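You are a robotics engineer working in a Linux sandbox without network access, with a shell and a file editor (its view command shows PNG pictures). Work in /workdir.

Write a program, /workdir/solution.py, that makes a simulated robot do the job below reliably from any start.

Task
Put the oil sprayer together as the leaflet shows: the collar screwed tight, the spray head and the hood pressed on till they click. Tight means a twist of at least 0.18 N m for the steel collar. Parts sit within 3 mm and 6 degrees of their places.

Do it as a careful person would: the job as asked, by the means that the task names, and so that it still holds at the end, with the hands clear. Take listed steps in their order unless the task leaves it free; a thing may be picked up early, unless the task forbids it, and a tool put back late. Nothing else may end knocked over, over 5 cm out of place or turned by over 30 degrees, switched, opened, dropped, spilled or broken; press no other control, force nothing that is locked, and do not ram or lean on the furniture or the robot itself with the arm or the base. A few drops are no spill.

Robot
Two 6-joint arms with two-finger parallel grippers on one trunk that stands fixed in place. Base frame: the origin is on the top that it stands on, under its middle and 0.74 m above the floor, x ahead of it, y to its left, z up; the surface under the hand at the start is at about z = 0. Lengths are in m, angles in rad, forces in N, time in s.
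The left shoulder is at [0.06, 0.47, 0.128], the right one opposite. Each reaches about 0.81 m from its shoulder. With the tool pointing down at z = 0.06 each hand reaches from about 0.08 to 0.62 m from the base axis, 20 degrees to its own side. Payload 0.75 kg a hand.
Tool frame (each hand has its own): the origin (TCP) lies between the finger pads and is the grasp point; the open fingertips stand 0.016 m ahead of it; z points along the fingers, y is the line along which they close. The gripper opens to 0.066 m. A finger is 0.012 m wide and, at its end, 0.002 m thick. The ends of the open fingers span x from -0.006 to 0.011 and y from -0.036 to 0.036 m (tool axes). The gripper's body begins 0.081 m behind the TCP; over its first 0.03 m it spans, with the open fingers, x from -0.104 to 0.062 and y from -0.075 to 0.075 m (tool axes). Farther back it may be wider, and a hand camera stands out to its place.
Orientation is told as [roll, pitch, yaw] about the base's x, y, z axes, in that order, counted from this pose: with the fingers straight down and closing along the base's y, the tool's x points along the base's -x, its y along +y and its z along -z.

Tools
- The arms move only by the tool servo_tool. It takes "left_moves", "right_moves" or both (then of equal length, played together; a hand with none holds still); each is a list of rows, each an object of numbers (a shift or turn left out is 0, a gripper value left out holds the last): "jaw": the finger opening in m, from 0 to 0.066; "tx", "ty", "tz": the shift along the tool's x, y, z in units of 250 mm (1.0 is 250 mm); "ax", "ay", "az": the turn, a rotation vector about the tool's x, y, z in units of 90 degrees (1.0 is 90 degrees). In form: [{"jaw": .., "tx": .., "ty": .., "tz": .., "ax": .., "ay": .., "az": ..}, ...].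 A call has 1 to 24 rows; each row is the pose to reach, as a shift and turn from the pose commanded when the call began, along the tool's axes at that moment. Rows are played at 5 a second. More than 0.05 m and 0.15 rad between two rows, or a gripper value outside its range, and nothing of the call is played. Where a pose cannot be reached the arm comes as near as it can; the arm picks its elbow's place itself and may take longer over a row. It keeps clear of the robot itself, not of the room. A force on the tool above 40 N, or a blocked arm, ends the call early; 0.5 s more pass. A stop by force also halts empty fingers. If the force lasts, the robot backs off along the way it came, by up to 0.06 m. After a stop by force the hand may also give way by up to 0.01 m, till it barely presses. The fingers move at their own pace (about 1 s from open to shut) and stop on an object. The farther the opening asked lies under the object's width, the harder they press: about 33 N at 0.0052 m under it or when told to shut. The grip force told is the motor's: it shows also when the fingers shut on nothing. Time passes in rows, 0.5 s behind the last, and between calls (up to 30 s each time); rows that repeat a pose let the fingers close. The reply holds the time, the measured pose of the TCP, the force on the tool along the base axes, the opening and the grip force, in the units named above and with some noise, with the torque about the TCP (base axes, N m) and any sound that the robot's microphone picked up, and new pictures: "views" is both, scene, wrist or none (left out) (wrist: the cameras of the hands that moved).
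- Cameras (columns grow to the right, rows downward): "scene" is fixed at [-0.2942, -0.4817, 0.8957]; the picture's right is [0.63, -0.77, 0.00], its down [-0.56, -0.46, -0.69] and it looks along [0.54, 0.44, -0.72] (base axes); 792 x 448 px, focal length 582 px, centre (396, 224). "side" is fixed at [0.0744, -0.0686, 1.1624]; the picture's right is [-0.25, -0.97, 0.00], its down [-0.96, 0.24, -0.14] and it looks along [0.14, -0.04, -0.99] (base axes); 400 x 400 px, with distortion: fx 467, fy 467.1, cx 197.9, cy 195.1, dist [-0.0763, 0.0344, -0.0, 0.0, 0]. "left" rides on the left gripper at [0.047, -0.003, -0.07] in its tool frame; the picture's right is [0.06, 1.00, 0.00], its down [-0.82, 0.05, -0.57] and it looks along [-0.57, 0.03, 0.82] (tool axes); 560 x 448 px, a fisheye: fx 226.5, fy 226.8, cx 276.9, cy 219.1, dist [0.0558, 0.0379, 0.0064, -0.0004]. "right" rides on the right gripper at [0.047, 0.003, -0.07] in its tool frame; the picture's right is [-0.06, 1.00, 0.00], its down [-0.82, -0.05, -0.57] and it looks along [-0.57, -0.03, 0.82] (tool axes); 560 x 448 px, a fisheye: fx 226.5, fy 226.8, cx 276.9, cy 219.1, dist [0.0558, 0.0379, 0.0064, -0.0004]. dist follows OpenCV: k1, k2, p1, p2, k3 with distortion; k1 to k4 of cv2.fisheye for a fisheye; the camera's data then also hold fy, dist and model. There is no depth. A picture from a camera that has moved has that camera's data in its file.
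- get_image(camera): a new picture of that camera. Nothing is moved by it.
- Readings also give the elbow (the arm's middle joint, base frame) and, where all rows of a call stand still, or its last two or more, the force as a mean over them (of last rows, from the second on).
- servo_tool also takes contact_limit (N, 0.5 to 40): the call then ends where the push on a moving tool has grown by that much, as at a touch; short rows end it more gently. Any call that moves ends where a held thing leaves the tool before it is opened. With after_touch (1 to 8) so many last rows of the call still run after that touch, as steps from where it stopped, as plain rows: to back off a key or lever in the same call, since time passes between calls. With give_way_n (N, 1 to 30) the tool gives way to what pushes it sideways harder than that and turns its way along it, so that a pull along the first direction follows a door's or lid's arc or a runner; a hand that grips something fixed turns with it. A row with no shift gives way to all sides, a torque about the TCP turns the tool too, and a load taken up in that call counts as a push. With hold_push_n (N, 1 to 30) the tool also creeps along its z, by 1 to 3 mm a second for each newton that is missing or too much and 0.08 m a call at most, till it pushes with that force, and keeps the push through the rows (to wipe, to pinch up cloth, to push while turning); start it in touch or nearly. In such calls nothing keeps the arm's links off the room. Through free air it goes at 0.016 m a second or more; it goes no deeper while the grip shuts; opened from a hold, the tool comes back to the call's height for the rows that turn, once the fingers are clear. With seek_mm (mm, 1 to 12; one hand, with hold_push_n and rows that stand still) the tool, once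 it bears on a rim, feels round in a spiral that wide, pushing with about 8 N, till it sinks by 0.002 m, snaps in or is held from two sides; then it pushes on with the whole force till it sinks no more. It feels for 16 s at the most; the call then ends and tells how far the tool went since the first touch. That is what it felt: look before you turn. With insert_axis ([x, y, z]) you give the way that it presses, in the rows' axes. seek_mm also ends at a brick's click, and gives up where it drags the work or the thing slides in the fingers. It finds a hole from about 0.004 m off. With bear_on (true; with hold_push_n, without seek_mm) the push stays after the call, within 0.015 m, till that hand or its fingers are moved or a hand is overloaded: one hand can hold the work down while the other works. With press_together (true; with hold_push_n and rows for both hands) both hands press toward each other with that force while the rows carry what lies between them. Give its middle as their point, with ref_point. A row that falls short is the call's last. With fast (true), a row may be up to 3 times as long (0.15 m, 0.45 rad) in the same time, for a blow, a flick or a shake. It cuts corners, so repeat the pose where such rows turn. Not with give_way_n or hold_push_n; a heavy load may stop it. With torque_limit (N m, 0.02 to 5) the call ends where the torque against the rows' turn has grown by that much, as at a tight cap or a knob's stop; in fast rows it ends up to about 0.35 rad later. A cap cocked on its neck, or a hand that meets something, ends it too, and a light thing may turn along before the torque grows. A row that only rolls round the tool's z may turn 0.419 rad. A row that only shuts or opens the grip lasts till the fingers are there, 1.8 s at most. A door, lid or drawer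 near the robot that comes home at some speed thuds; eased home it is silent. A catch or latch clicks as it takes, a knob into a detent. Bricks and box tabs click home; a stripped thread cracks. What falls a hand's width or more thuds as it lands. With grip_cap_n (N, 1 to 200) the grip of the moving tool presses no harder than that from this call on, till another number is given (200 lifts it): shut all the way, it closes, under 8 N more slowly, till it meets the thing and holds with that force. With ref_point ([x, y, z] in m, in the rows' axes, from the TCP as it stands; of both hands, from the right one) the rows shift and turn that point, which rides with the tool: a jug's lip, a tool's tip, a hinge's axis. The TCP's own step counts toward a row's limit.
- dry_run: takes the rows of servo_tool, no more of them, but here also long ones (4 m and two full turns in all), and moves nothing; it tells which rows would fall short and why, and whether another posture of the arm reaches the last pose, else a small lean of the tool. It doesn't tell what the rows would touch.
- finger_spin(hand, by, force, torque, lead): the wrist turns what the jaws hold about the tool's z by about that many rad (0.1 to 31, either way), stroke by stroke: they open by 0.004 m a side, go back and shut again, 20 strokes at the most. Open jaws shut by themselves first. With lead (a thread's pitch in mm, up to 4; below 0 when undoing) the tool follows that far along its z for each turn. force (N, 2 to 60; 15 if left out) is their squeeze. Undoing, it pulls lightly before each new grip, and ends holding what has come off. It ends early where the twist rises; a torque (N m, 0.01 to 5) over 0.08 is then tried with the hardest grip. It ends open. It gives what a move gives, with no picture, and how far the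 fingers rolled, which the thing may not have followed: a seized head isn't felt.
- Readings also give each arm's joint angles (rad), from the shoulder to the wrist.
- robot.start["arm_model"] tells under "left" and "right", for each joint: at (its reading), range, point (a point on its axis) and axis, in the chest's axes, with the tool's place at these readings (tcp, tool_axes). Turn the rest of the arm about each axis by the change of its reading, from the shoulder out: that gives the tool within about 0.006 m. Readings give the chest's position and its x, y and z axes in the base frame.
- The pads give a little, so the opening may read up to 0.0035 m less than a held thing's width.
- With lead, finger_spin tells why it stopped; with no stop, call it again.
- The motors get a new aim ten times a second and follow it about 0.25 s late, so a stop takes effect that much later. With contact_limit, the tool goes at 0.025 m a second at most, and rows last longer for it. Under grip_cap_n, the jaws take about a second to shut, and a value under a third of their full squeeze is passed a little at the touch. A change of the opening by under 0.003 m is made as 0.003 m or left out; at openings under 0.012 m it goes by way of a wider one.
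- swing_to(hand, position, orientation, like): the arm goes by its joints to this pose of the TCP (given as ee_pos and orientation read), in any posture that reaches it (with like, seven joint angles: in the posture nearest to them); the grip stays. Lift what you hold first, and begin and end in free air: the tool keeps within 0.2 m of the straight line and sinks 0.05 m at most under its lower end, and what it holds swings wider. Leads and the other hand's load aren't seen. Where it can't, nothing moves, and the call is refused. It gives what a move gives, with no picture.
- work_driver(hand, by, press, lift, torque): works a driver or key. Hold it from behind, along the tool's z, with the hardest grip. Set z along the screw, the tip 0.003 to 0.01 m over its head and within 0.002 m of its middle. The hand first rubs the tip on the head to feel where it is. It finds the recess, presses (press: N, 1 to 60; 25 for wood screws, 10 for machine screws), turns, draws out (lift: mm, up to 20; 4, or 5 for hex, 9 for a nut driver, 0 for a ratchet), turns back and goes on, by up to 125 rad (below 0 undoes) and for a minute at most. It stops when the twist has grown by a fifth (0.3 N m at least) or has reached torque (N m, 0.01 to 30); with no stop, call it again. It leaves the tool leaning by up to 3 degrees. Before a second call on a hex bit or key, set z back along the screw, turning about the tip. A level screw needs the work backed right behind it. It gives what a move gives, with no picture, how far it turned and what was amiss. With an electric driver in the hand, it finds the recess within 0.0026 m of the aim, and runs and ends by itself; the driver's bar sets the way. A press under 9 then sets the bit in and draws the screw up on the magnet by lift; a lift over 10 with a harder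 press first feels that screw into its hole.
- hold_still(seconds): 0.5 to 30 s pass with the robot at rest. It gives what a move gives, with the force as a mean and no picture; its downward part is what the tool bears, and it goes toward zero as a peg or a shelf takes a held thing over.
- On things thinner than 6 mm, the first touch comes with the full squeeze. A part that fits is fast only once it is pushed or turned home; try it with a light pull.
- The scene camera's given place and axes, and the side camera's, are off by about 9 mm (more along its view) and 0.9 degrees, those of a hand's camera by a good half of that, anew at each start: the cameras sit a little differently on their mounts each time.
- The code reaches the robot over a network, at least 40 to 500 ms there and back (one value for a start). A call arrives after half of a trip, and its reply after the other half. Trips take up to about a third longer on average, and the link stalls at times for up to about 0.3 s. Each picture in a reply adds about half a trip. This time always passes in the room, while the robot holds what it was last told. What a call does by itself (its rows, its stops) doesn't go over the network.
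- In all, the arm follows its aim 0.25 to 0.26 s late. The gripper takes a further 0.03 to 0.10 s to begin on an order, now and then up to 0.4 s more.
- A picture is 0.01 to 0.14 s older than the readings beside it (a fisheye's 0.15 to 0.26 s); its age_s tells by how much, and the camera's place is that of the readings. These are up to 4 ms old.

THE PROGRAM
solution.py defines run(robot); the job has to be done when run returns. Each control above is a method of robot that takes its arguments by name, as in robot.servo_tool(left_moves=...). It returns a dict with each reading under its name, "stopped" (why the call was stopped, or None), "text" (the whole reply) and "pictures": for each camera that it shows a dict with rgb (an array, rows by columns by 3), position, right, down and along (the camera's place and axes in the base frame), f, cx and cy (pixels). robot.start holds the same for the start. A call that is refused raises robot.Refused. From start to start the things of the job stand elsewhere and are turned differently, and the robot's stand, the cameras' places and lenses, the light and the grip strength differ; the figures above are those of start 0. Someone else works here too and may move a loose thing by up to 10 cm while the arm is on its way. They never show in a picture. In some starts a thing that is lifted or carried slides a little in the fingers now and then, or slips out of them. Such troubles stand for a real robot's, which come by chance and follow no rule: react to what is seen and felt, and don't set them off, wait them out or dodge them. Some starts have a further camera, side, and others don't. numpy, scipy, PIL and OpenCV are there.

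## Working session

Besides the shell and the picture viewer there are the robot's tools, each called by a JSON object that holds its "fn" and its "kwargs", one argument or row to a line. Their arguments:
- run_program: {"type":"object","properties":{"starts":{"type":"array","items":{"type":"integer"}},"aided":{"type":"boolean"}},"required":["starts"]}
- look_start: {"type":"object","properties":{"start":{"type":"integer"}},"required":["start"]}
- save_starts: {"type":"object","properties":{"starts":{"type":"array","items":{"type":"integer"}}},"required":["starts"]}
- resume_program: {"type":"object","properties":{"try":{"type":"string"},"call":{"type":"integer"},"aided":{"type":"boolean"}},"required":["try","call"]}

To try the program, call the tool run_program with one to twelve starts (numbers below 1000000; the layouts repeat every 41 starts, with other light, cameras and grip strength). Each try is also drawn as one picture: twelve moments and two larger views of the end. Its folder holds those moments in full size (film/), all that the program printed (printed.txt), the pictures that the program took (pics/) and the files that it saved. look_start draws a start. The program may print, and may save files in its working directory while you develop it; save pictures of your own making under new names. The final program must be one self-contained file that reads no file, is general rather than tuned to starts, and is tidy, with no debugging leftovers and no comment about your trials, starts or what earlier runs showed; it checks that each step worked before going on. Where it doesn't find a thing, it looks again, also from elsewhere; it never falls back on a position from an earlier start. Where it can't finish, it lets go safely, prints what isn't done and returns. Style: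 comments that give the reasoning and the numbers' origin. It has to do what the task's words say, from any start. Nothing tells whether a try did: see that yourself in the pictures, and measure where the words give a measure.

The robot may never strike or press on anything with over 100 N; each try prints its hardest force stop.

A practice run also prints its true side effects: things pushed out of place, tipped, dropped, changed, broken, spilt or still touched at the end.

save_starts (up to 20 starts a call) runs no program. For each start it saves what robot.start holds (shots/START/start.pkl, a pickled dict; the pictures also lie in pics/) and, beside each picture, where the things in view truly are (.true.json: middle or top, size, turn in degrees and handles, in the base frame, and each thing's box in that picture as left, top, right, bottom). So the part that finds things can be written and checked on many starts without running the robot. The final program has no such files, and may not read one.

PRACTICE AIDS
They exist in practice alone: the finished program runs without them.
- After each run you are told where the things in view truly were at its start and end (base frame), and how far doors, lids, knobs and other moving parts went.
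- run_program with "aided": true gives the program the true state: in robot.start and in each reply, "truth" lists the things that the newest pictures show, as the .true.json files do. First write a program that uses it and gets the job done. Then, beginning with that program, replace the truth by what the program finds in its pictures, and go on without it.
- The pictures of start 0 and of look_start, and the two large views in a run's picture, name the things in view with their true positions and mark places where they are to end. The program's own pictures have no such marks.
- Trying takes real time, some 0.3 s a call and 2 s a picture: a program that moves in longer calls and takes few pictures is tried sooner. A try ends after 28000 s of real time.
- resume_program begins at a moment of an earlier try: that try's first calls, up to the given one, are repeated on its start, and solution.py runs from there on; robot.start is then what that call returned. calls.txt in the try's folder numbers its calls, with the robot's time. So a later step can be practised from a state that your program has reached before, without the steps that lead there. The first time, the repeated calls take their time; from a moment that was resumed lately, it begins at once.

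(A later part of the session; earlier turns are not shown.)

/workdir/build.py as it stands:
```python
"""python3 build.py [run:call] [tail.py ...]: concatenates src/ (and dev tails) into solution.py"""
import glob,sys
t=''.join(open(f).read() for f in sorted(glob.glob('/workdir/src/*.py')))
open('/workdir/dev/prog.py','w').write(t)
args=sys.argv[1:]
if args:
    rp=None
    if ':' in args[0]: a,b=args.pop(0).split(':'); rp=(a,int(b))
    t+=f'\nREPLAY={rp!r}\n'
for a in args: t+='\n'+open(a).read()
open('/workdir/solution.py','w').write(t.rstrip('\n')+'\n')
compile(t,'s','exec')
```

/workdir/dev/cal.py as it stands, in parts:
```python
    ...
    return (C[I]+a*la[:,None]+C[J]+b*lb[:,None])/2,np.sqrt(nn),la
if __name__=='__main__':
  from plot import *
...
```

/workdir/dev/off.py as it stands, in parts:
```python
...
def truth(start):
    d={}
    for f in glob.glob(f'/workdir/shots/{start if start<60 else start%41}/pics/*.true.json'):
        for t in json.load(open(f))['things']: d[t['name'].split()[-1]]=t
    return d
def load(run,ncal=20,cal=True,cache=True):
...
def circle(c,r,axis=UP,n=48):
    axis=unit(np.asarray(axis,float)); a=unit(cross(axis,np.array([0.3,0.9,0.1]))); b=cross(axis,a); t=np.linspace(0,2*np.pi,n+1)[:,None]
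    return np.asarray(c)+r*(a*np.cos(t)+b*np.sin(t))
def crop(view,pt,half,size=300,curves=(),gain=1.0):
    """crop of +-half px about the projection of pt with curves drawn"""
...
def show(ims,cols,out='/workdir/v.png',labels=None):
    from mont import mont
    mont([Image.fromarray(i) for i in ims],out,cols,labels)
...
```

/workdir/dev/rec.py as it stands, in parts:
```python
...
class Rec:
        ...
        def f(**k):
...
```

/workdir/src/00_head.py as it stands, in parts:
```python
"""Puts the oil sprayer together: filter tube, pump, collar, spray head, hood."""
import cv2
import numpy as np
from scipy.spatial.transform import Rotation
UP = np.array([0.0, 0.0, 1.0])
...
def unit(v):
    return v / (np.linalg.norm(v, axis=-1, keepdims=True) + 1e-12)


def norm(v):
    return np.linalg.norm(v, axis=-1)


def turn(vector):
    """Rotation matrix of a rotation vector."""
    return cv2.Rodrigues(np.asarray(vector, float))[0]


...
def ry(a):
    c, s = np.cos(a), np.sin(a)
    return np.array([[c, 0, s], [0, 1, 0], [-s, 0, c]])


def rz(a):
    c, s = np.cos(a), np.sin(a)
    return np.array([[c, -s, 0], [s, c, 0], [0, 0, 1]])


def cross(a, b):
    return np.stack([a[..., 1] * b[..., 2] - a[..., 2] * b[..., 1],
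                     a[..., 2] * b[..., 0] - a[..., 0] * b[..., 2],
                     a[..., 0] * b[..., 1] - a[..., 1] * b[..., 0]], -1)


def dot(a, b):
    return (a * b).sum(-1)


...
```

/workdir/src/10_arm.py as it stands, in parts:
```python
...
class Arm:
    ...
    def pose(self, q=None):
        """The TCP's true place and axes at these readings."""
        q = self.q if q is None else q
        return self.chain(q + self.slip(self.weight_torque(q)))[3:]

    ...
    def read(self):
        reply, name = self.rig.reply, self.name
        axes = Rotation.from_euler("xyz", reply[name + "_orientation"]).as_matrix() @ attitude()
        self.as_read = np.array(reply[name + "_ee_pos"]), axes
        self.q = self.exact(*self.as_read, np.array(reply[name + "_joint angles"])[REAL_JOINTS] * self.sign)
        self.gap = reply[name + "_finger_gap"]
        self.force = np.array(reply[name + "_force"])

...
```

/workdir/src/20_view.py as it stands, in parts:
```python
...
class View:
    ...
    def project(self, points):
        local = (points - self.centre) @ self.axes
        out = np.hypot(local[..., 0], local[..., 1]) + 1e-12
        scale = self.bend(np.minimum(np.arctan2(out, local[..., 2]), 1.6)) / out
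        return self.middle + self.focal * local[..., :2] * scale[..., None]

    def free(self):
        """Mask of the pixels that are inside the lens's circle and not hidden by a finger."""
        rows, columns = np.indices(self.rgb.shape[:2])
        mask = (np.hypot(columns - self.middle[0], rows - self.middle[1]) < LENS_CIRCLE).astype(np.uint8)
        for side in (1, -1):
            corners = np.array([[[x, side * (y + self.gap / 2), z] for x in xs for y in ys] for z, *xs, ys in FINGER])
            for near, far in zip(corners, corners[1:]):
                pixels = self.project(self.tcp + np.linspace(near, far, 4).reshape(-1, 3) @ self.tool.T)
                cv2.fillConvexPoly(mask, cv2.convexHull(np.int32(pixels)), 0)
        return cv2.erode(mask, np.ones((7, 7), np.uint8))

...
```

View /workdir/v.png

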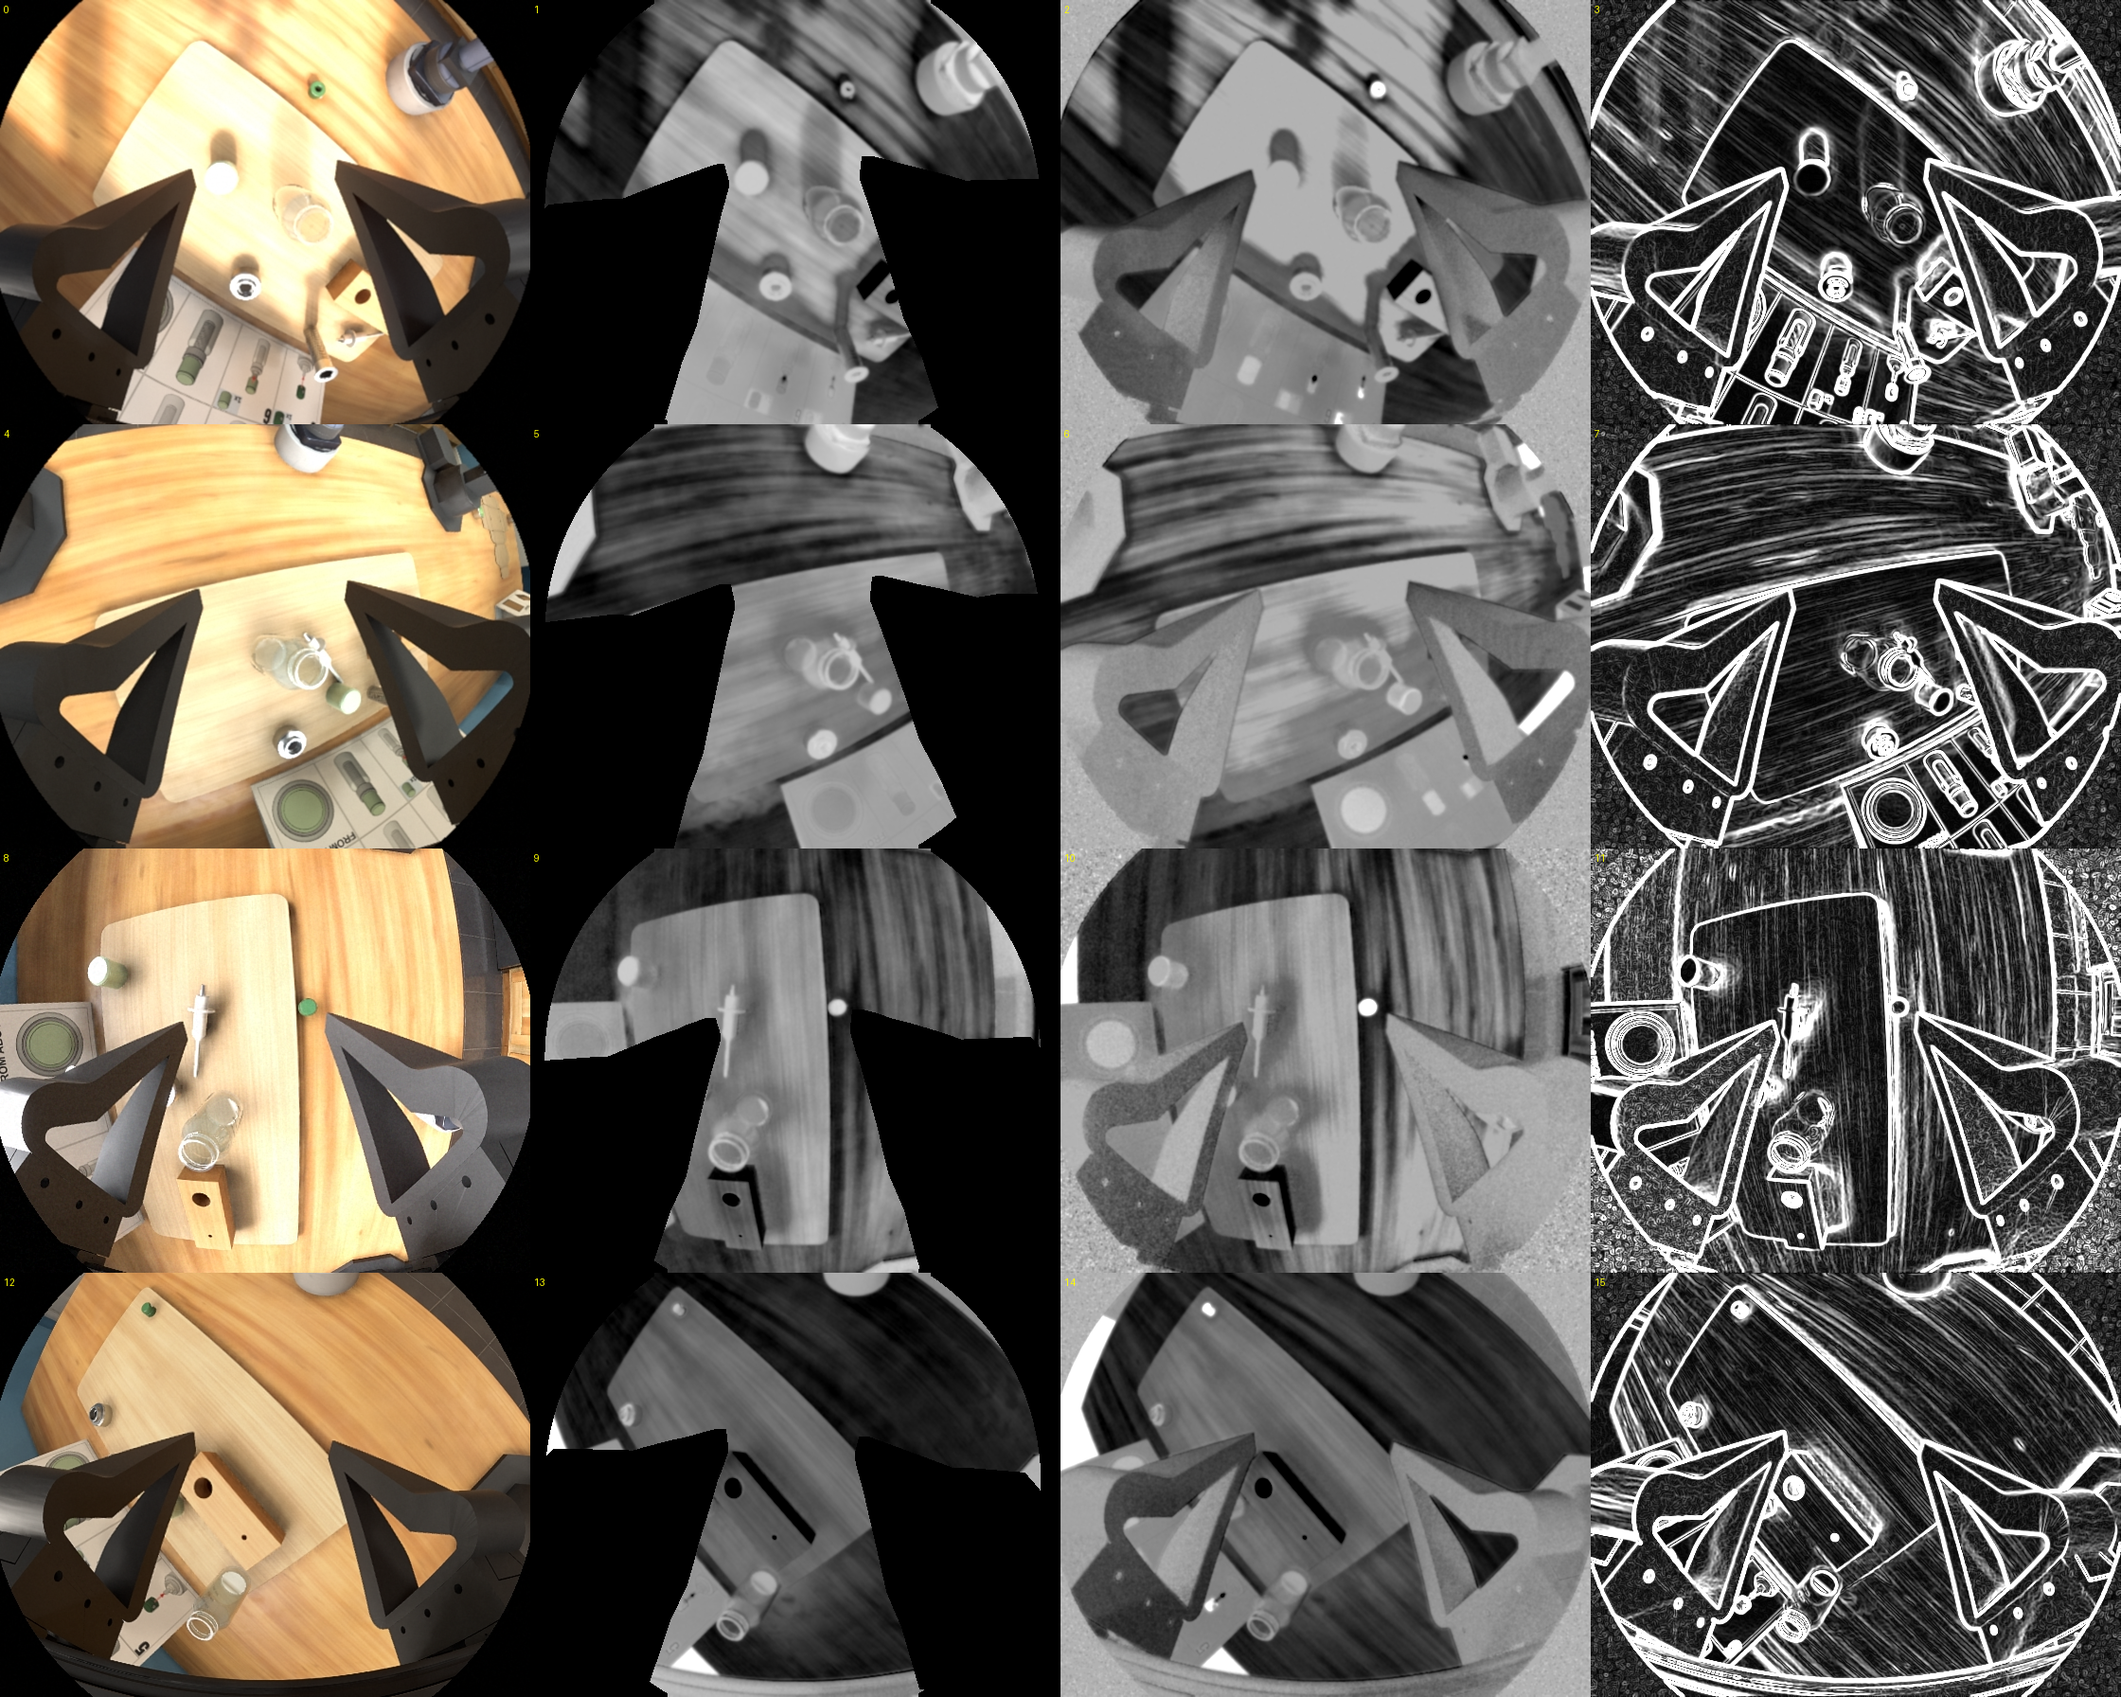

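```bash
cd /workdir && cat > src/30_shapes.py <<'EOF'

# ---------------------------------------------------------------- the things' shapes

BOARD_TOP = 0.012


class Lathe:
    """A turned part. Its own z runs up its axis from the middle of its foot."""

    def __init__(self, name, profile, rings=(), slope=0.0, glass=False):
        """profile: its outside as (height, radius) in mm, from the foot up; rings: further
        circles that show, such as a bore's rim; slope: of its axis when it lies (rad)."""
        self.name, self.slope, self.glass = name, slope, glass
        self.profile = np.array(profile) / 1000
        self.rings = np.array(list(rings) if glass else list(profile) + list(rings)) / 1000
        self.walls = np.array([np.r_[a, b] for a, b in zip(self.profile, self.profile[1:]) if b[0] > a[0]])
        self.length, self.radius = self.profile.max(0)

    def meets(self, eye, points, reach=1.0):
        """Which rays from the eye through the points enter the part, within `reach` of their length."""
        low, r_low, high, r_high = self.walls.T[:, :, None]
        way = points - eye
        ends = (np.array([low + 0.0002, high - 0.0002]) - eye[2]) / (way[:, 2] + 1e-9)
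        first, last = np.maximum(ends.min(0), 0), np.minimum(ends.max(0), reach)
        nearest = np.clip(-(way[:, :2] @ eye[:2]) / (dot(way[:, :2], way[:, :2]) + 1e-12), first, last)
        at = eye + nearest[..., None] * way
        radius = r_low + (r_high - r_low) * (at[..., 2] - low) / (high - low)
        return ((first < last) & (norm(at[..., :2]) < radius - 0.0003)).any(0)

    def outline(self, eye, step):
        """The edges seen from the eye: points, the edges' directions, and on which side of
        each the part lies (1 or -1; 0 for an edge within the silhouette)."""
        points, along = [], []
        bearing = np.arctan2(eye[1], eye[0])
        for height, radius in self.rings:
            angle = bearing + np.linspace(0, 2 * np.pi, 2 * int(np.pi * radius / step) + 4, endpoint=False)
            points.append(np.c_[radius * np.cos(angle), radius * np.sin(angle), np.full(len(angle), height)])
            along.append(np.c_[-np.sin(angle), np.cos(angle), 0 * angle])
        for low, r_low, high, r_high in self.walls:
            cosine = (r_low + (eye[2] - low) * (r_high - r_low) / (high - low)) / (norm(eye[:2]) + 1e-9)
            for angle in bearing + np.arccos(cosine) * np.array([1, -1]) if abs(cosine) < 1 else ():
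                a, b = (np.array([r * np.cos(angle), r * np.sin(angle), h]) for h, r in ((low, r_low), (high, r_high)))
                count = int(norm(cross(b - a, unit(a - eye))) / step)
                points.append(a + (np.arange(count)[:, None] + 0.5) / max(count, 1) * (b - a))
                along.append(np.tile(unit(b - a), (count, 1)))
        points, along = np.concatenate(points), np.concatenate(along)
        if not self.glass:
            seen = ~self.meets(eye, points)
            points, along = points[seen], along[seen]
        aside = 0.001 * unit(cross(along, points - eye))
        return points, along, 1.0 * self.meets(eye, points + aside, 9) - self.meets(eye, points - aside, 9)


class Slab:
    """The flat top of the board or the block, with its holes. Its own y is its long way."""

    def __init__(self, name, width, length, height, corner=0.0, holes=()):
        self.name, self.half, self.height = name, np.array([width, length]) / 2, height
        self.corner, self.holes = corner, holes

    def outline(self, eye, step):
        points, along = [], []
        for k in range(4):
            out, long = self.half[::(-1) ** k]
            run = np.linspace(-1, 1, int(long / step)) * (long - self.corner)
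            points.append(np.c_[0 * run + out, run, 0 * run + self.height] @ rz(k * np.pi / 2).T)
            along.append(np.tile(rz(k * np.pi / 2)[:, 1], (len(run), 1)))
        for y, radius in self.holes:
            angle = np.linspace(0, 2 * np.pi, int(6 * radius / step) + 4, endpoint=False)
            points.append(np.c_[radius * np.cos(angle), y + radius * np.sin(angle), 0 * angle + self.height])
            along.append(np.c_[-np.sin(angle), np.cos(angle), 0 * angle])
        points = np.concatenate(points)
        return points, np.concatenate(along), np.zeros(len(points))


# Measured in side views of each part held before a hand camera.
BOTTLE = Lathe("bottle", [(0, 26), (84, 26), (96, 16.5), (112, 16.5)], [(112, 16.5), (112, 14), (0, 25)], glass=True)
FILTER = Lathe("filter tube", [(0, 12), (92, 12), (92, 16.5), (94, 16.5)], [(94, 10)], slope=0.05)
PUMP = Lathe("pump", [(0, 2.5), (50, 2.5), (50, 3.5), (56, 8.2), (87, 8.2), (87, 16), (89.5, 16), (89.5, 8),
                      (105, 8), (105, 3.7), (117, 3.7)], slope=0.157)
COLLAR = Lathe("collar", [(0, 22), (20.5, 22), (20.5, 14.5), (29, 14.5)], [(29, 9.5), (0, 18.5)])
HEAD = Lathe("spray head", [(0, 10), (19, 10)], [(0, 4)])
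HOOD = Lathe("hood", [(0, 19), (38.5, 19), (40.5, 17.5)], [(0, 15.2)])
PARTS = [BOTTLE, FILTER, PUMP, COLLAR, HEAD, HOOD]
BOARD = Slab("board", 0.28, 0.56, BOARD_TOP, corner=0.02)
BLOCK = Slab("drying block", 0.06, 0.15, 0.04, holes=[(-0.04, 0.013), (0.04, 0.0035)])


class Placed:
    """A shape somewhere: its origin and its axes, in the base frame or in a tool's."""

    def __init__(self, shape, origin, axes, quality=0.0):
        self.shape, self.origin, self.axes, self.quality = shape, np.array(origin, float), axes, quality
        self.axis = axes[:, 2]

    def at(self, height):
        return self.origin + height * self.axis

    def local(self, points):
        return (points - self.origin) @ self.axes

    def carried(self, place, axes):
        """From a tool's frame to the base frame, the tool being at this pose."""
        return Placed(self.shape, place + axes @ self.origin, axes @ self.axes, self.quality)

    def gripped(self, place, axes):
        """From the base frame to that of a tool at this pose."""
        return self.carried(-axes.T @ place, axes.T)


STANDING, LYING, INVERTED = "standing", "lying", "upside down"


def resting(part, way, spot, yaw=0.0):
    """A part at rest with its middle over a spot (x, y, height of what it rests on)."""
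    if way != LYING:
        tilt, lift = (0.0, part.length / 2) if way == STANDING else (np.pi, part.length / 2)
    else:
        tilt = np.pi / 2 - part.slope
        height, radius = part.profile.T
        lift = (radius * np.sin(tilt) + (part.length / 2 - height) * np.cos(tilt)).max()
    axes = rz(yaw) @ ry(tilt)
    return Placed(part, spot + lift * UP - part.length / 2 * axes[:, 2], axes)

EOF
cat > src/35_fit.py <<'EOF'

# ---------------------------------------------------------------- fitting shapes to pictures

def sample(image, pixels):
    pixels = pixels.astype(np.float32)
    return cv2.remap(image, pixels[..., 0], pixels[..., 1], cv2.INTER_LINEAR)


def evidence(thing, view, reach, others=()):
    """Looks across each edge of a thing, `reach` pixels to either side, in half pixels.
    Returns the edges' points, how a shift of each moves it across in the picture (pixels
    per m), and the evidence for an edge at each offset: about 1 at a clear one, 0 on average."""
    eye = thing.local(view.centre)
    distance = norm(eye - 0.5 * getattr(thing.shape, "length", 0) * UP)
    points, along, inside = thing.shape.outline(eye, max(3 * distance / view.focal[0], 0.001))
    points, along = thing.origin + points @ thing.axes.T, along @ thing.axes.T
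    pixels = view.project(points)
    seen = sample(view.free, pixels[None])[0] > 0.99
    for other in others:
        seen &= ~other.shape.meets(other.local(view.centre), other.local(points))
    if seen.sum() < 4:
        return None
    points, along, inside, pixels = points[seen], along[seen], inside[seen], pixels[seen]
    jacobian = (view.project(points[:, None] + 1e-5 * np.eye(3)) - pixels[:, None]) / 1e-5
    tangent = unit(np.einsum("ni,nij->nj", along, jacobian))
    normal = tangent[:, ::-1] * [1, -1]
    across = np.einsum("nij,nj->ni", jacobian, normal)
    inside = inside * np.sign(dot(across, cross(along, points - view.centre)))
    line = pixels[:, None] + np.arange(-2 * reach, 2 * reach + 1)[:, None] / 2 * normal[:, None]
    du, dv = sample(view.slopes[0], line), sample(view.slopes[1], line)
    step = du * normal[:, None, :1] + dv * normal[:, None, 1:]
    slant = du * tangent[:, None, :1] + dv * tangent[:, None, 1:]

    def peaks(value, rest):
        """Scaled by the greatest within 2 pixels, so that faint edges count like strong ones."""
        return value / (cv2.dilate(np.abs(value), np.ones((1, 9), np.uint8)) + rest)

    # The floors are the slopes that grain of wood and of the picture reach.
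    found = peaks(dot(step, step), 4 * dot(slant, slant) + 0.02 ** 2)
    # All parts are bluer than wood, which tells their silhouettes from their shadows' edges.
    found += 0.5 * inside[:, None] * peaks(step[..., 2] - step[..., 0], 0.015)
    free = sample(view.free, line)
    found = free * (found - (found * free).sum(1, keepdims=True) / free.sum(1, keepdims=True))
    return points, across, found


def fit(thing, views, spread, pivot, others=(), blur=0.5, rounds=2):
    """Moves a thing so that its edges meet those in the views. Each row of `spread` is a
    way in which it may be off, at one standard deviation: a shift, then a turn about the
    pivot. The result's quality is the mean evidence along its edges."""
    random = np.random.default_rng(0)
    start, x, width = thing, np.zeros(len(spread)), 1.5
    for _ in range(rounds):
        slopes, tables = [], []
        scale = max(view.focal[0] / norm(view.centre - pivot) for view in views)
        size = norm(spread[:, :3]) + norm(spread[:, 3:]) * norm(thing.origin - pivot)
        reach = int(np.clip(2 * width * scale * size.max(), 7, 40))
        for view in views:
            seen = evidence(thing, view, reach, others)
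            if seen:
                points, across, found = seen
                slopes.append(np.c_[across, cross(points - pivot, across)] @ spread.T)
                tables.append(found)
        if not tables:
            return Placed(thing.shape, thing.origin, thing.axes, 0.0)
        slopes, table = 2 * np.concatenate(slopes), np.concatenate(tables).astype(np.float32)
        rows = np.arange(len(table), dtype=np.float32)[:, None]

        def gain(tries, table):
            columns = (slopes @ (tries - x).T + 2 * reach).astype(np.float32)
            return cv2.remap(table, columns, rows + 0 * columns, cv2.INTER_LINEAR).mean(0)

        # The cross-entropy method: the best tries of each batch shape the next one, and
        # the evidence is blurred as much as the tries lie apart.
        best, root = x, width * np.eye(len(x))
        for count in (600, 300, 150, 100, 100, 100):
            tries = best + np.r_[np.zeros((1, len(x))), random.normal(size=(count, len(x)))] @ root.T
            apart = np.sqrt(((slopes @ root) ** 2).sum(1).mean()) * count ** (-1 / len(x))
            gains = gain(tries, cv2.GaussianBlur(table, (0, 1), np.hypot(2 * blur, apart)))
            order = np.argsort(0.004 * dot(tries, tries) - gains)
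            best, elite = tries[order[:3]].mean(0), tries[order[:12]] - tries[order[0]]
            root = np.linalg.cholesky(0.8 * elite.T @ elite / 12 + 0.05 * root @ root.T)
        quality = gain(best[None], cv2.GaussianBlur(table, (0, 1), 2 * blur))[0] * len(table) / (len(table) + 15)
        x, width = best, 0.3 * width
        shift, swing = x @ spread[:, :3], turn(x @ spread[:, 3:])
        thing = Placed(start.shape, pivot + shift + swing @ (start.origin - pivot), swing @ start.axes, quality)
    return thing


def freedom(shifts=(), turns=()):
    """A spread for fit() from shifts and turns, each a vector as long as its deviation."""
    return np.array([np.r_[s, 0, 0, 0] for s in shifts] + [np.r_[0, 0, 0, t] for t in turns])

EOF
python3 - <<'EOF'
s=open('/workdir/src/20_view.py').read()
s=s.replace("    def free(self):","    @cached_property\n    def slopes(self):\n        \"\"\"The slopes of the colours' logarithms, per pixel along rows and columns.\"\"\"\n        image = np.log(cv2.GaussianBlur(self.rgb.astype(np.float32), (0, 0), 0.6) + 30)\n        return cv2.Scharr(image, -1, 1, 0) / 32, cv2.Scharr(image, -1, 0, 1) / 32\n\n    @cached_property\n    def free(self):")
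s=s.replace("return cv2.erode(mask, np.ones((7, 7), np.uint8))","return cv2.erode(mask, np.ones((7, 7), np.uint8), borderValue=0).astype(np.float32)")
open('/workdir/src/20_view.py','w').write(s)
s=open('/workdir/src/00_head.py').read()
s=s.replace("import cv2\n","from functools import cached_property\n\nimport cv2\n")
open('/workdir/src/00_head.py','w').write(s)
EOF
python3 build.py; cat >> dev/off.py <<'EOF'
NAMES=dict(bottle=BOTTLE,tube=FILTER,pump=PUMP,collar=COLLAR,head=HEAD,hood=HOOD)
def true_pose(t,part):
    c=np.array(t['centre']); tilt=t['tilt']
    if part is PUMP and tilt>45: return [resting(part,LYING,np.r_[c[:2],0.012],np.radians(t['yaw'])+k*np.pi/2) for k in range(4)]
    axes=ry(np.pi if tilt>135 else 0)
    return [Placed(part,c-part.length/2*axes[:,2],axes)]
def best_views(views,p,n=8):
    sc=[sample(v.free,v.project(p)[None,None])[0,0]/norm(v.centre-p) for v in views]
    return [views[i] for i in np.argsort(sc)[::-1][:n] if sc[i]>0]
def outline_pts(th,v,step=0.002):
    p,a,ins=th.shape.outline(th.local(v.centre),step); p=th.origin+p@th.axes.T
    return [p[ins!=0],p[ins==0]]
def draw(th,v,size=200,half=None):
    L=getattr(th.shape,'length',0.15); c=th.at(L/2) if hasattr(th.shape,'length') else th.origin
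    d=norm(c-v.centre); half=half or 227*(0.55*np.hypot(L,2*getattr(th.shape,'radius',0.03))+0.006)/d
    return crop(v,c,half,size,outline_pts(th,v,half*d/227/14))
SURV=[0,1,6,9,10,14,15,26,27,28,34,38]
def surv(s): return load(f'/workdir/runs/010_start{s}')
EOF
cat > dev/a5.py <<'EOF'
from off import *
import time
ims=[];lab=[];res={}
for s in SURV:
    rig,views,pts=surv(s); T=truth(s); o=[]
    for n,part in NAMES.items():
        t0=time.time(); fs=[]
        for th in true_pose(T[n],part):
            c=th.at(part.length/2); vs=best_views(views,c)
            sp=freedom(np.diag([0.003,0.003,0.002]),[0.08*UP] if abs(th.axis[2])<0.5 else [])
            fs.append((fit(th,vs,sp,c),c))
        k=int(np.argmax([f.quality for f,c in fs])); f,c=fs[k]; res[s,n]=(f.origin,f.axes)
        o.append('%s%s q%.2f %s'%(n[:3],k if len(fs)>1 else '',f.quality,np.round((f.at(part.length/2)-T[n]['centre'])*1000,1)))
        if s in(0,15,26,9): ims+= [draw(f,v) for v in vs[:2]]
    print(s,*o,round(time.time()-t0,2))
pickle.dump(res,open('/workdir/dev/fits.pkl','wb'))
show(ims,12)
EOF
cd dev && python3 a5.py
```

```text
0 bot q0.14 [-1.4 -3.8 -0.1] tub q0.35 [ 4.4 -6.1  2.8] pum3 q0.40 [ 1.4 -6.2  4.5] col q0.21 [ 3.7 -6.8  3.3] hea q0.48 [-2.  -2.8  0.3] hoo q0.47 [ 0.1 -5.5  1.9] 0.06
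1 bot q0.22 [ 2.7 -1.2 -0.7] tub q0.40 [ 1.9 -1.5 -0.8] pum3 q0.36 [ 0.7 -0.3 -0.9] col q0.23 [ 1.5 -1.  -1.4] hea q0.49 [ 1.5 -0.3 -2.7] hoo q0.47 [ 2.  -1.6 -1.4] 0.09
6 bot q0.13 [-5.   4.   1.2] tub q0.40 [-6.6  4.4  1.3] pum3 q0.35 [-4.5  7.5  2.6] col q0.25 [-4.4  6.9  1. ] hea q0.40 [-2.6  2.6 -0.9] hoo q0.38 [-1.1  5.   0.8] 0.04
9 bot q0.11 [-1.1 -1.7 -1.1] tub q0.38 [-1.2 -3.2  0.4] pum3 q0.35 [ 0.4 -2.6 -0.4] col q0.22 [-0.7 -3.3  0.2] hea q0.42 [-1.6 -1.9 -3.2] hoo q0.53 [-0.4 -1.9 -1.2] 0.1
10 bot q0.16 [-4.7  0.5  0. ] tub q0.47 [-5.3 -0.  -0.9] pum q0.33 [-3.7  1.7 -2.1] col q0.25 [-4.9  0.3 -2. ] hea q0.48 [-6.2  0.3 -2.3] hoo q0.46 [-5.1 -0.1 -0.8] 0.09
14 bot q0.15 [-4.8 -1.6 -0.3] tub q0.42 [-4.4 -2.1  0.9] pum3 q0.41 [-4.1 -1.6  0.8] col q0.21 [-2.9 -2.3 -1.2] hea q0.37 [-6.  -1.5 -0.5] hoo q0.51 [-5.2 -1.9  0.5] 0.05
15 bot q0.13 [-0.4  0.5  0.8] tub q0.29 [-2.4  0.2  1.5] pum3 q0.30 [-1.5  0.9  0.9] col q0.21 [-2.   1.3  2.2] hea q0.34 [-1.   1.5 -1.1] hoo q0.44 [-0.2  2.6  0.5] 0.08
26 bot q0.14 [ 0.1 -2.3 -0.5] tub q0.35 [-0.4 -3.7  1.4] pum3 q0.33 [ 0.4 -2.2  1.1] col q0.27 [-1.  -3.7  0.8] hea q0.43 [-0.1 -2.3  0.9] hoo q0.48 [-0.  -2.8  0.2] 0.2
27 bot q0.18 [8.1 0.2 0.9] tub q0.30 [ 7.9 -0.3  0.1] pum3 q0.37 [8.2 1.4 0.3] col q0.16 [7.5 0.1 0.7] hea q0.53 [ 8.3  0.7 -0.6] hoo q0.44 [ 8.1 -0.5 -0.9] 0.09
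28 bot q0.10 [ 2.6  0.3 -2.7] tub q0.43 [ 4.1 -0.1 -2.6] pum3 q0.41 [ 2.6 -0.3 -3.6] col q0.20 [ 3.  -1.5 -3.7] hea q0.36 [ 2.6 -1.4 -1.5] hoo q0.49 [ 2.9 -1.2 -3.4] 0.04
34 bot q0.20 [-1.9 -3.2  2.1] tub q0.43 [-2.7 -2.2  2.9] pum3 q0.33 [-0.6 -2.3  2. ] col q0.23 [-1.8 -2.6  1.9] hea q0.49 [-2.7 -1.5 -0.7] hoo q0.53 [-2.  -2.5  1.5] 0.04
38 bot q0.21 [-0.3  1.3  0.8] tub q0.41 [-0.7  1.2  1.3] pum3 q0.39 [-1.6  2.3  1.3] col q0.17 [ 0.4  0.8 -1.5] hea q0.45 [-0.4  0.7 -1.9] hoo q0.51 [0.9 0.6 0.5] 0.05
```

View /workdir/v.png

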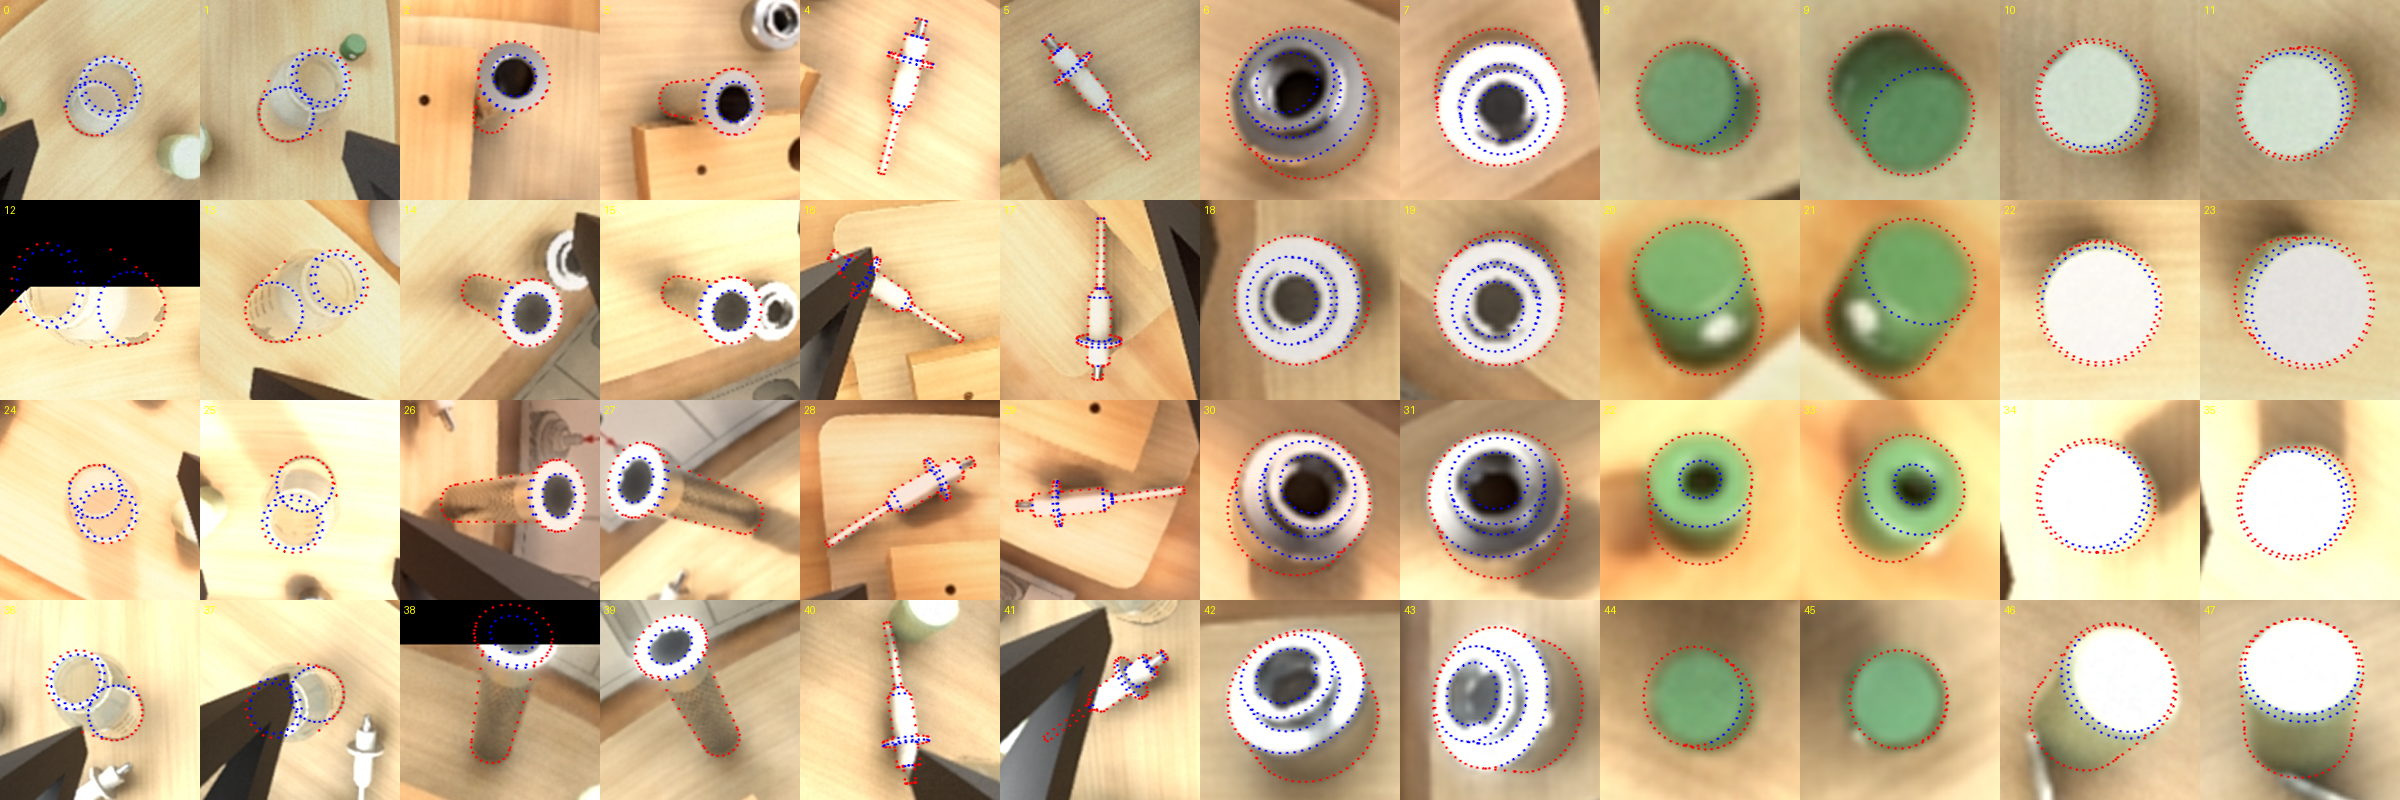

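```bash
cd /workdir/dev && cat > a6.py <<'EOF'
from off import *
res=pickle.load(open('fits.pkl','rb'))
def ringmap(items,rs,hs):
    acc=np.zeros((3,len(hs),len(rs))); cnt=np.zeros((3,len(hs),len(rs)))+1e-6
    for th,v in items:
        eye=th.local(v.centre); b=np.arctan2(eye[1],eye[0]); a=np.linspace(0,2*np.pi,36,endpoint=False)
        e=np.c_[np.cos(a+b),np.sin(a+b),0*a]; t=np.c_[-np.sin(a+b),np.cos(a+b),0*a]@th.axes.T
        P=th.origin+(rs[None,:,None,None]*e+hs[:,None,None,None]*UP)@th.axes.T
        px=v.project(P); tg=unit(v.project(P+1e-5*t)-px); n=tg[...,::-1]*[1,-1]
        sh=px.shape[:3]; px=px.reshape(-1,36,2); tg=tg.reshape(px.shape); n=n.reshape(px.shape)
        if not hasattr(v,'mx'): v.mx=cv2.dilate((v.slopes[0]**2+v.slopes[1]**2).sum(2),np.ones((3,3)))
        du,dv=sample(v.slopes[0],px),sample(v.slopes[1],px); fr=sample(v.free,px).reshape(sh)
        st=du*n[...,:1]+dv*n[...,1:]; sl=du*tg[...,:1]+dv*tg[...,1:]
        f=(dot(st,st)/(sample(v.mx,px)+4*dot(sl,sl)+0.02**2)).reshape(sh)
        for k,m in enumerate((np.cos(a)>0.55,np.abs(np.cos(a))<=0.55,np.cos(a)<-0.55)):
            acc[k]+=(f*fr)[...,m].sum(-1); cnt[k]+=fr[...,m].sum(-1)
    return acc/cnt
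def pic(m,rs,hs,part,s=4):
    im=np.uint8(np.clip(np.dstack(m)*330,0,255)); im=np.hstack([np.repeat(im[...,k:k+1],3,2) for k in range(3)]+[im])
    im=cv2.resize(im[::-1],None,fx=s,fy=s,interpolation=cv2.INTER_CUBIC); d=rs[1]-rs[0]
    for k in range(4):
        f=lambda r,h:(int((k*len(rs)+(r-rs[0])/d+0.5)*s),int(((hs[-1]-h)/d+0.5)*s))
        cv2.polylines(im,[np.array([f(r,h) for h,r in part.profile])],False,(255,0,0),1)
        for h,r in part.rings: cv2.circle(im,f(r,h),2,(0,255,255),-1)
        for r in range(0,30,5): cv2.putText(im,str(r),(f(r/1000,0)[0]-4,10),0,0.3,(255,255,0))
        for h in range(0,125,5): cv2.putText(im,str(h),(f(rs[0],0)[0],f(0,h/1000)[1]+3),0,0.3,(255,255,0))
    return im
if __name__=='__main__':
    items={n:[] for n in NAMES}
    for s in SURV:
        rig,views,pts=surv(s)
        for n,part in NAMES.items():
            th=Placed(part,*res[s,n])
            if th.axis[2]>0.9: items[n]+=[(th,v) for v in best_views(views,th.at(part.length),8)]
    rs=np.arange(0,28.1,0.5)/1000; ims=[]
    for n,h0,h1 in(('bottle',78,118),('bottle',-8,14),('collar',-4,34),('tube',84,98),('hood',-4,45),('head',-4,23)):
        hs=np.arange(h0,h1,0.5)/1000; ims.append(pic(ringmap(items[n],rs,hs),rs,hs,NAMES[n],5))
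    cv2.imwrite('../v.png',np.vstack(ims)[...,::-1])
EOF
python3 a6.py
```

```text
(no output)
```

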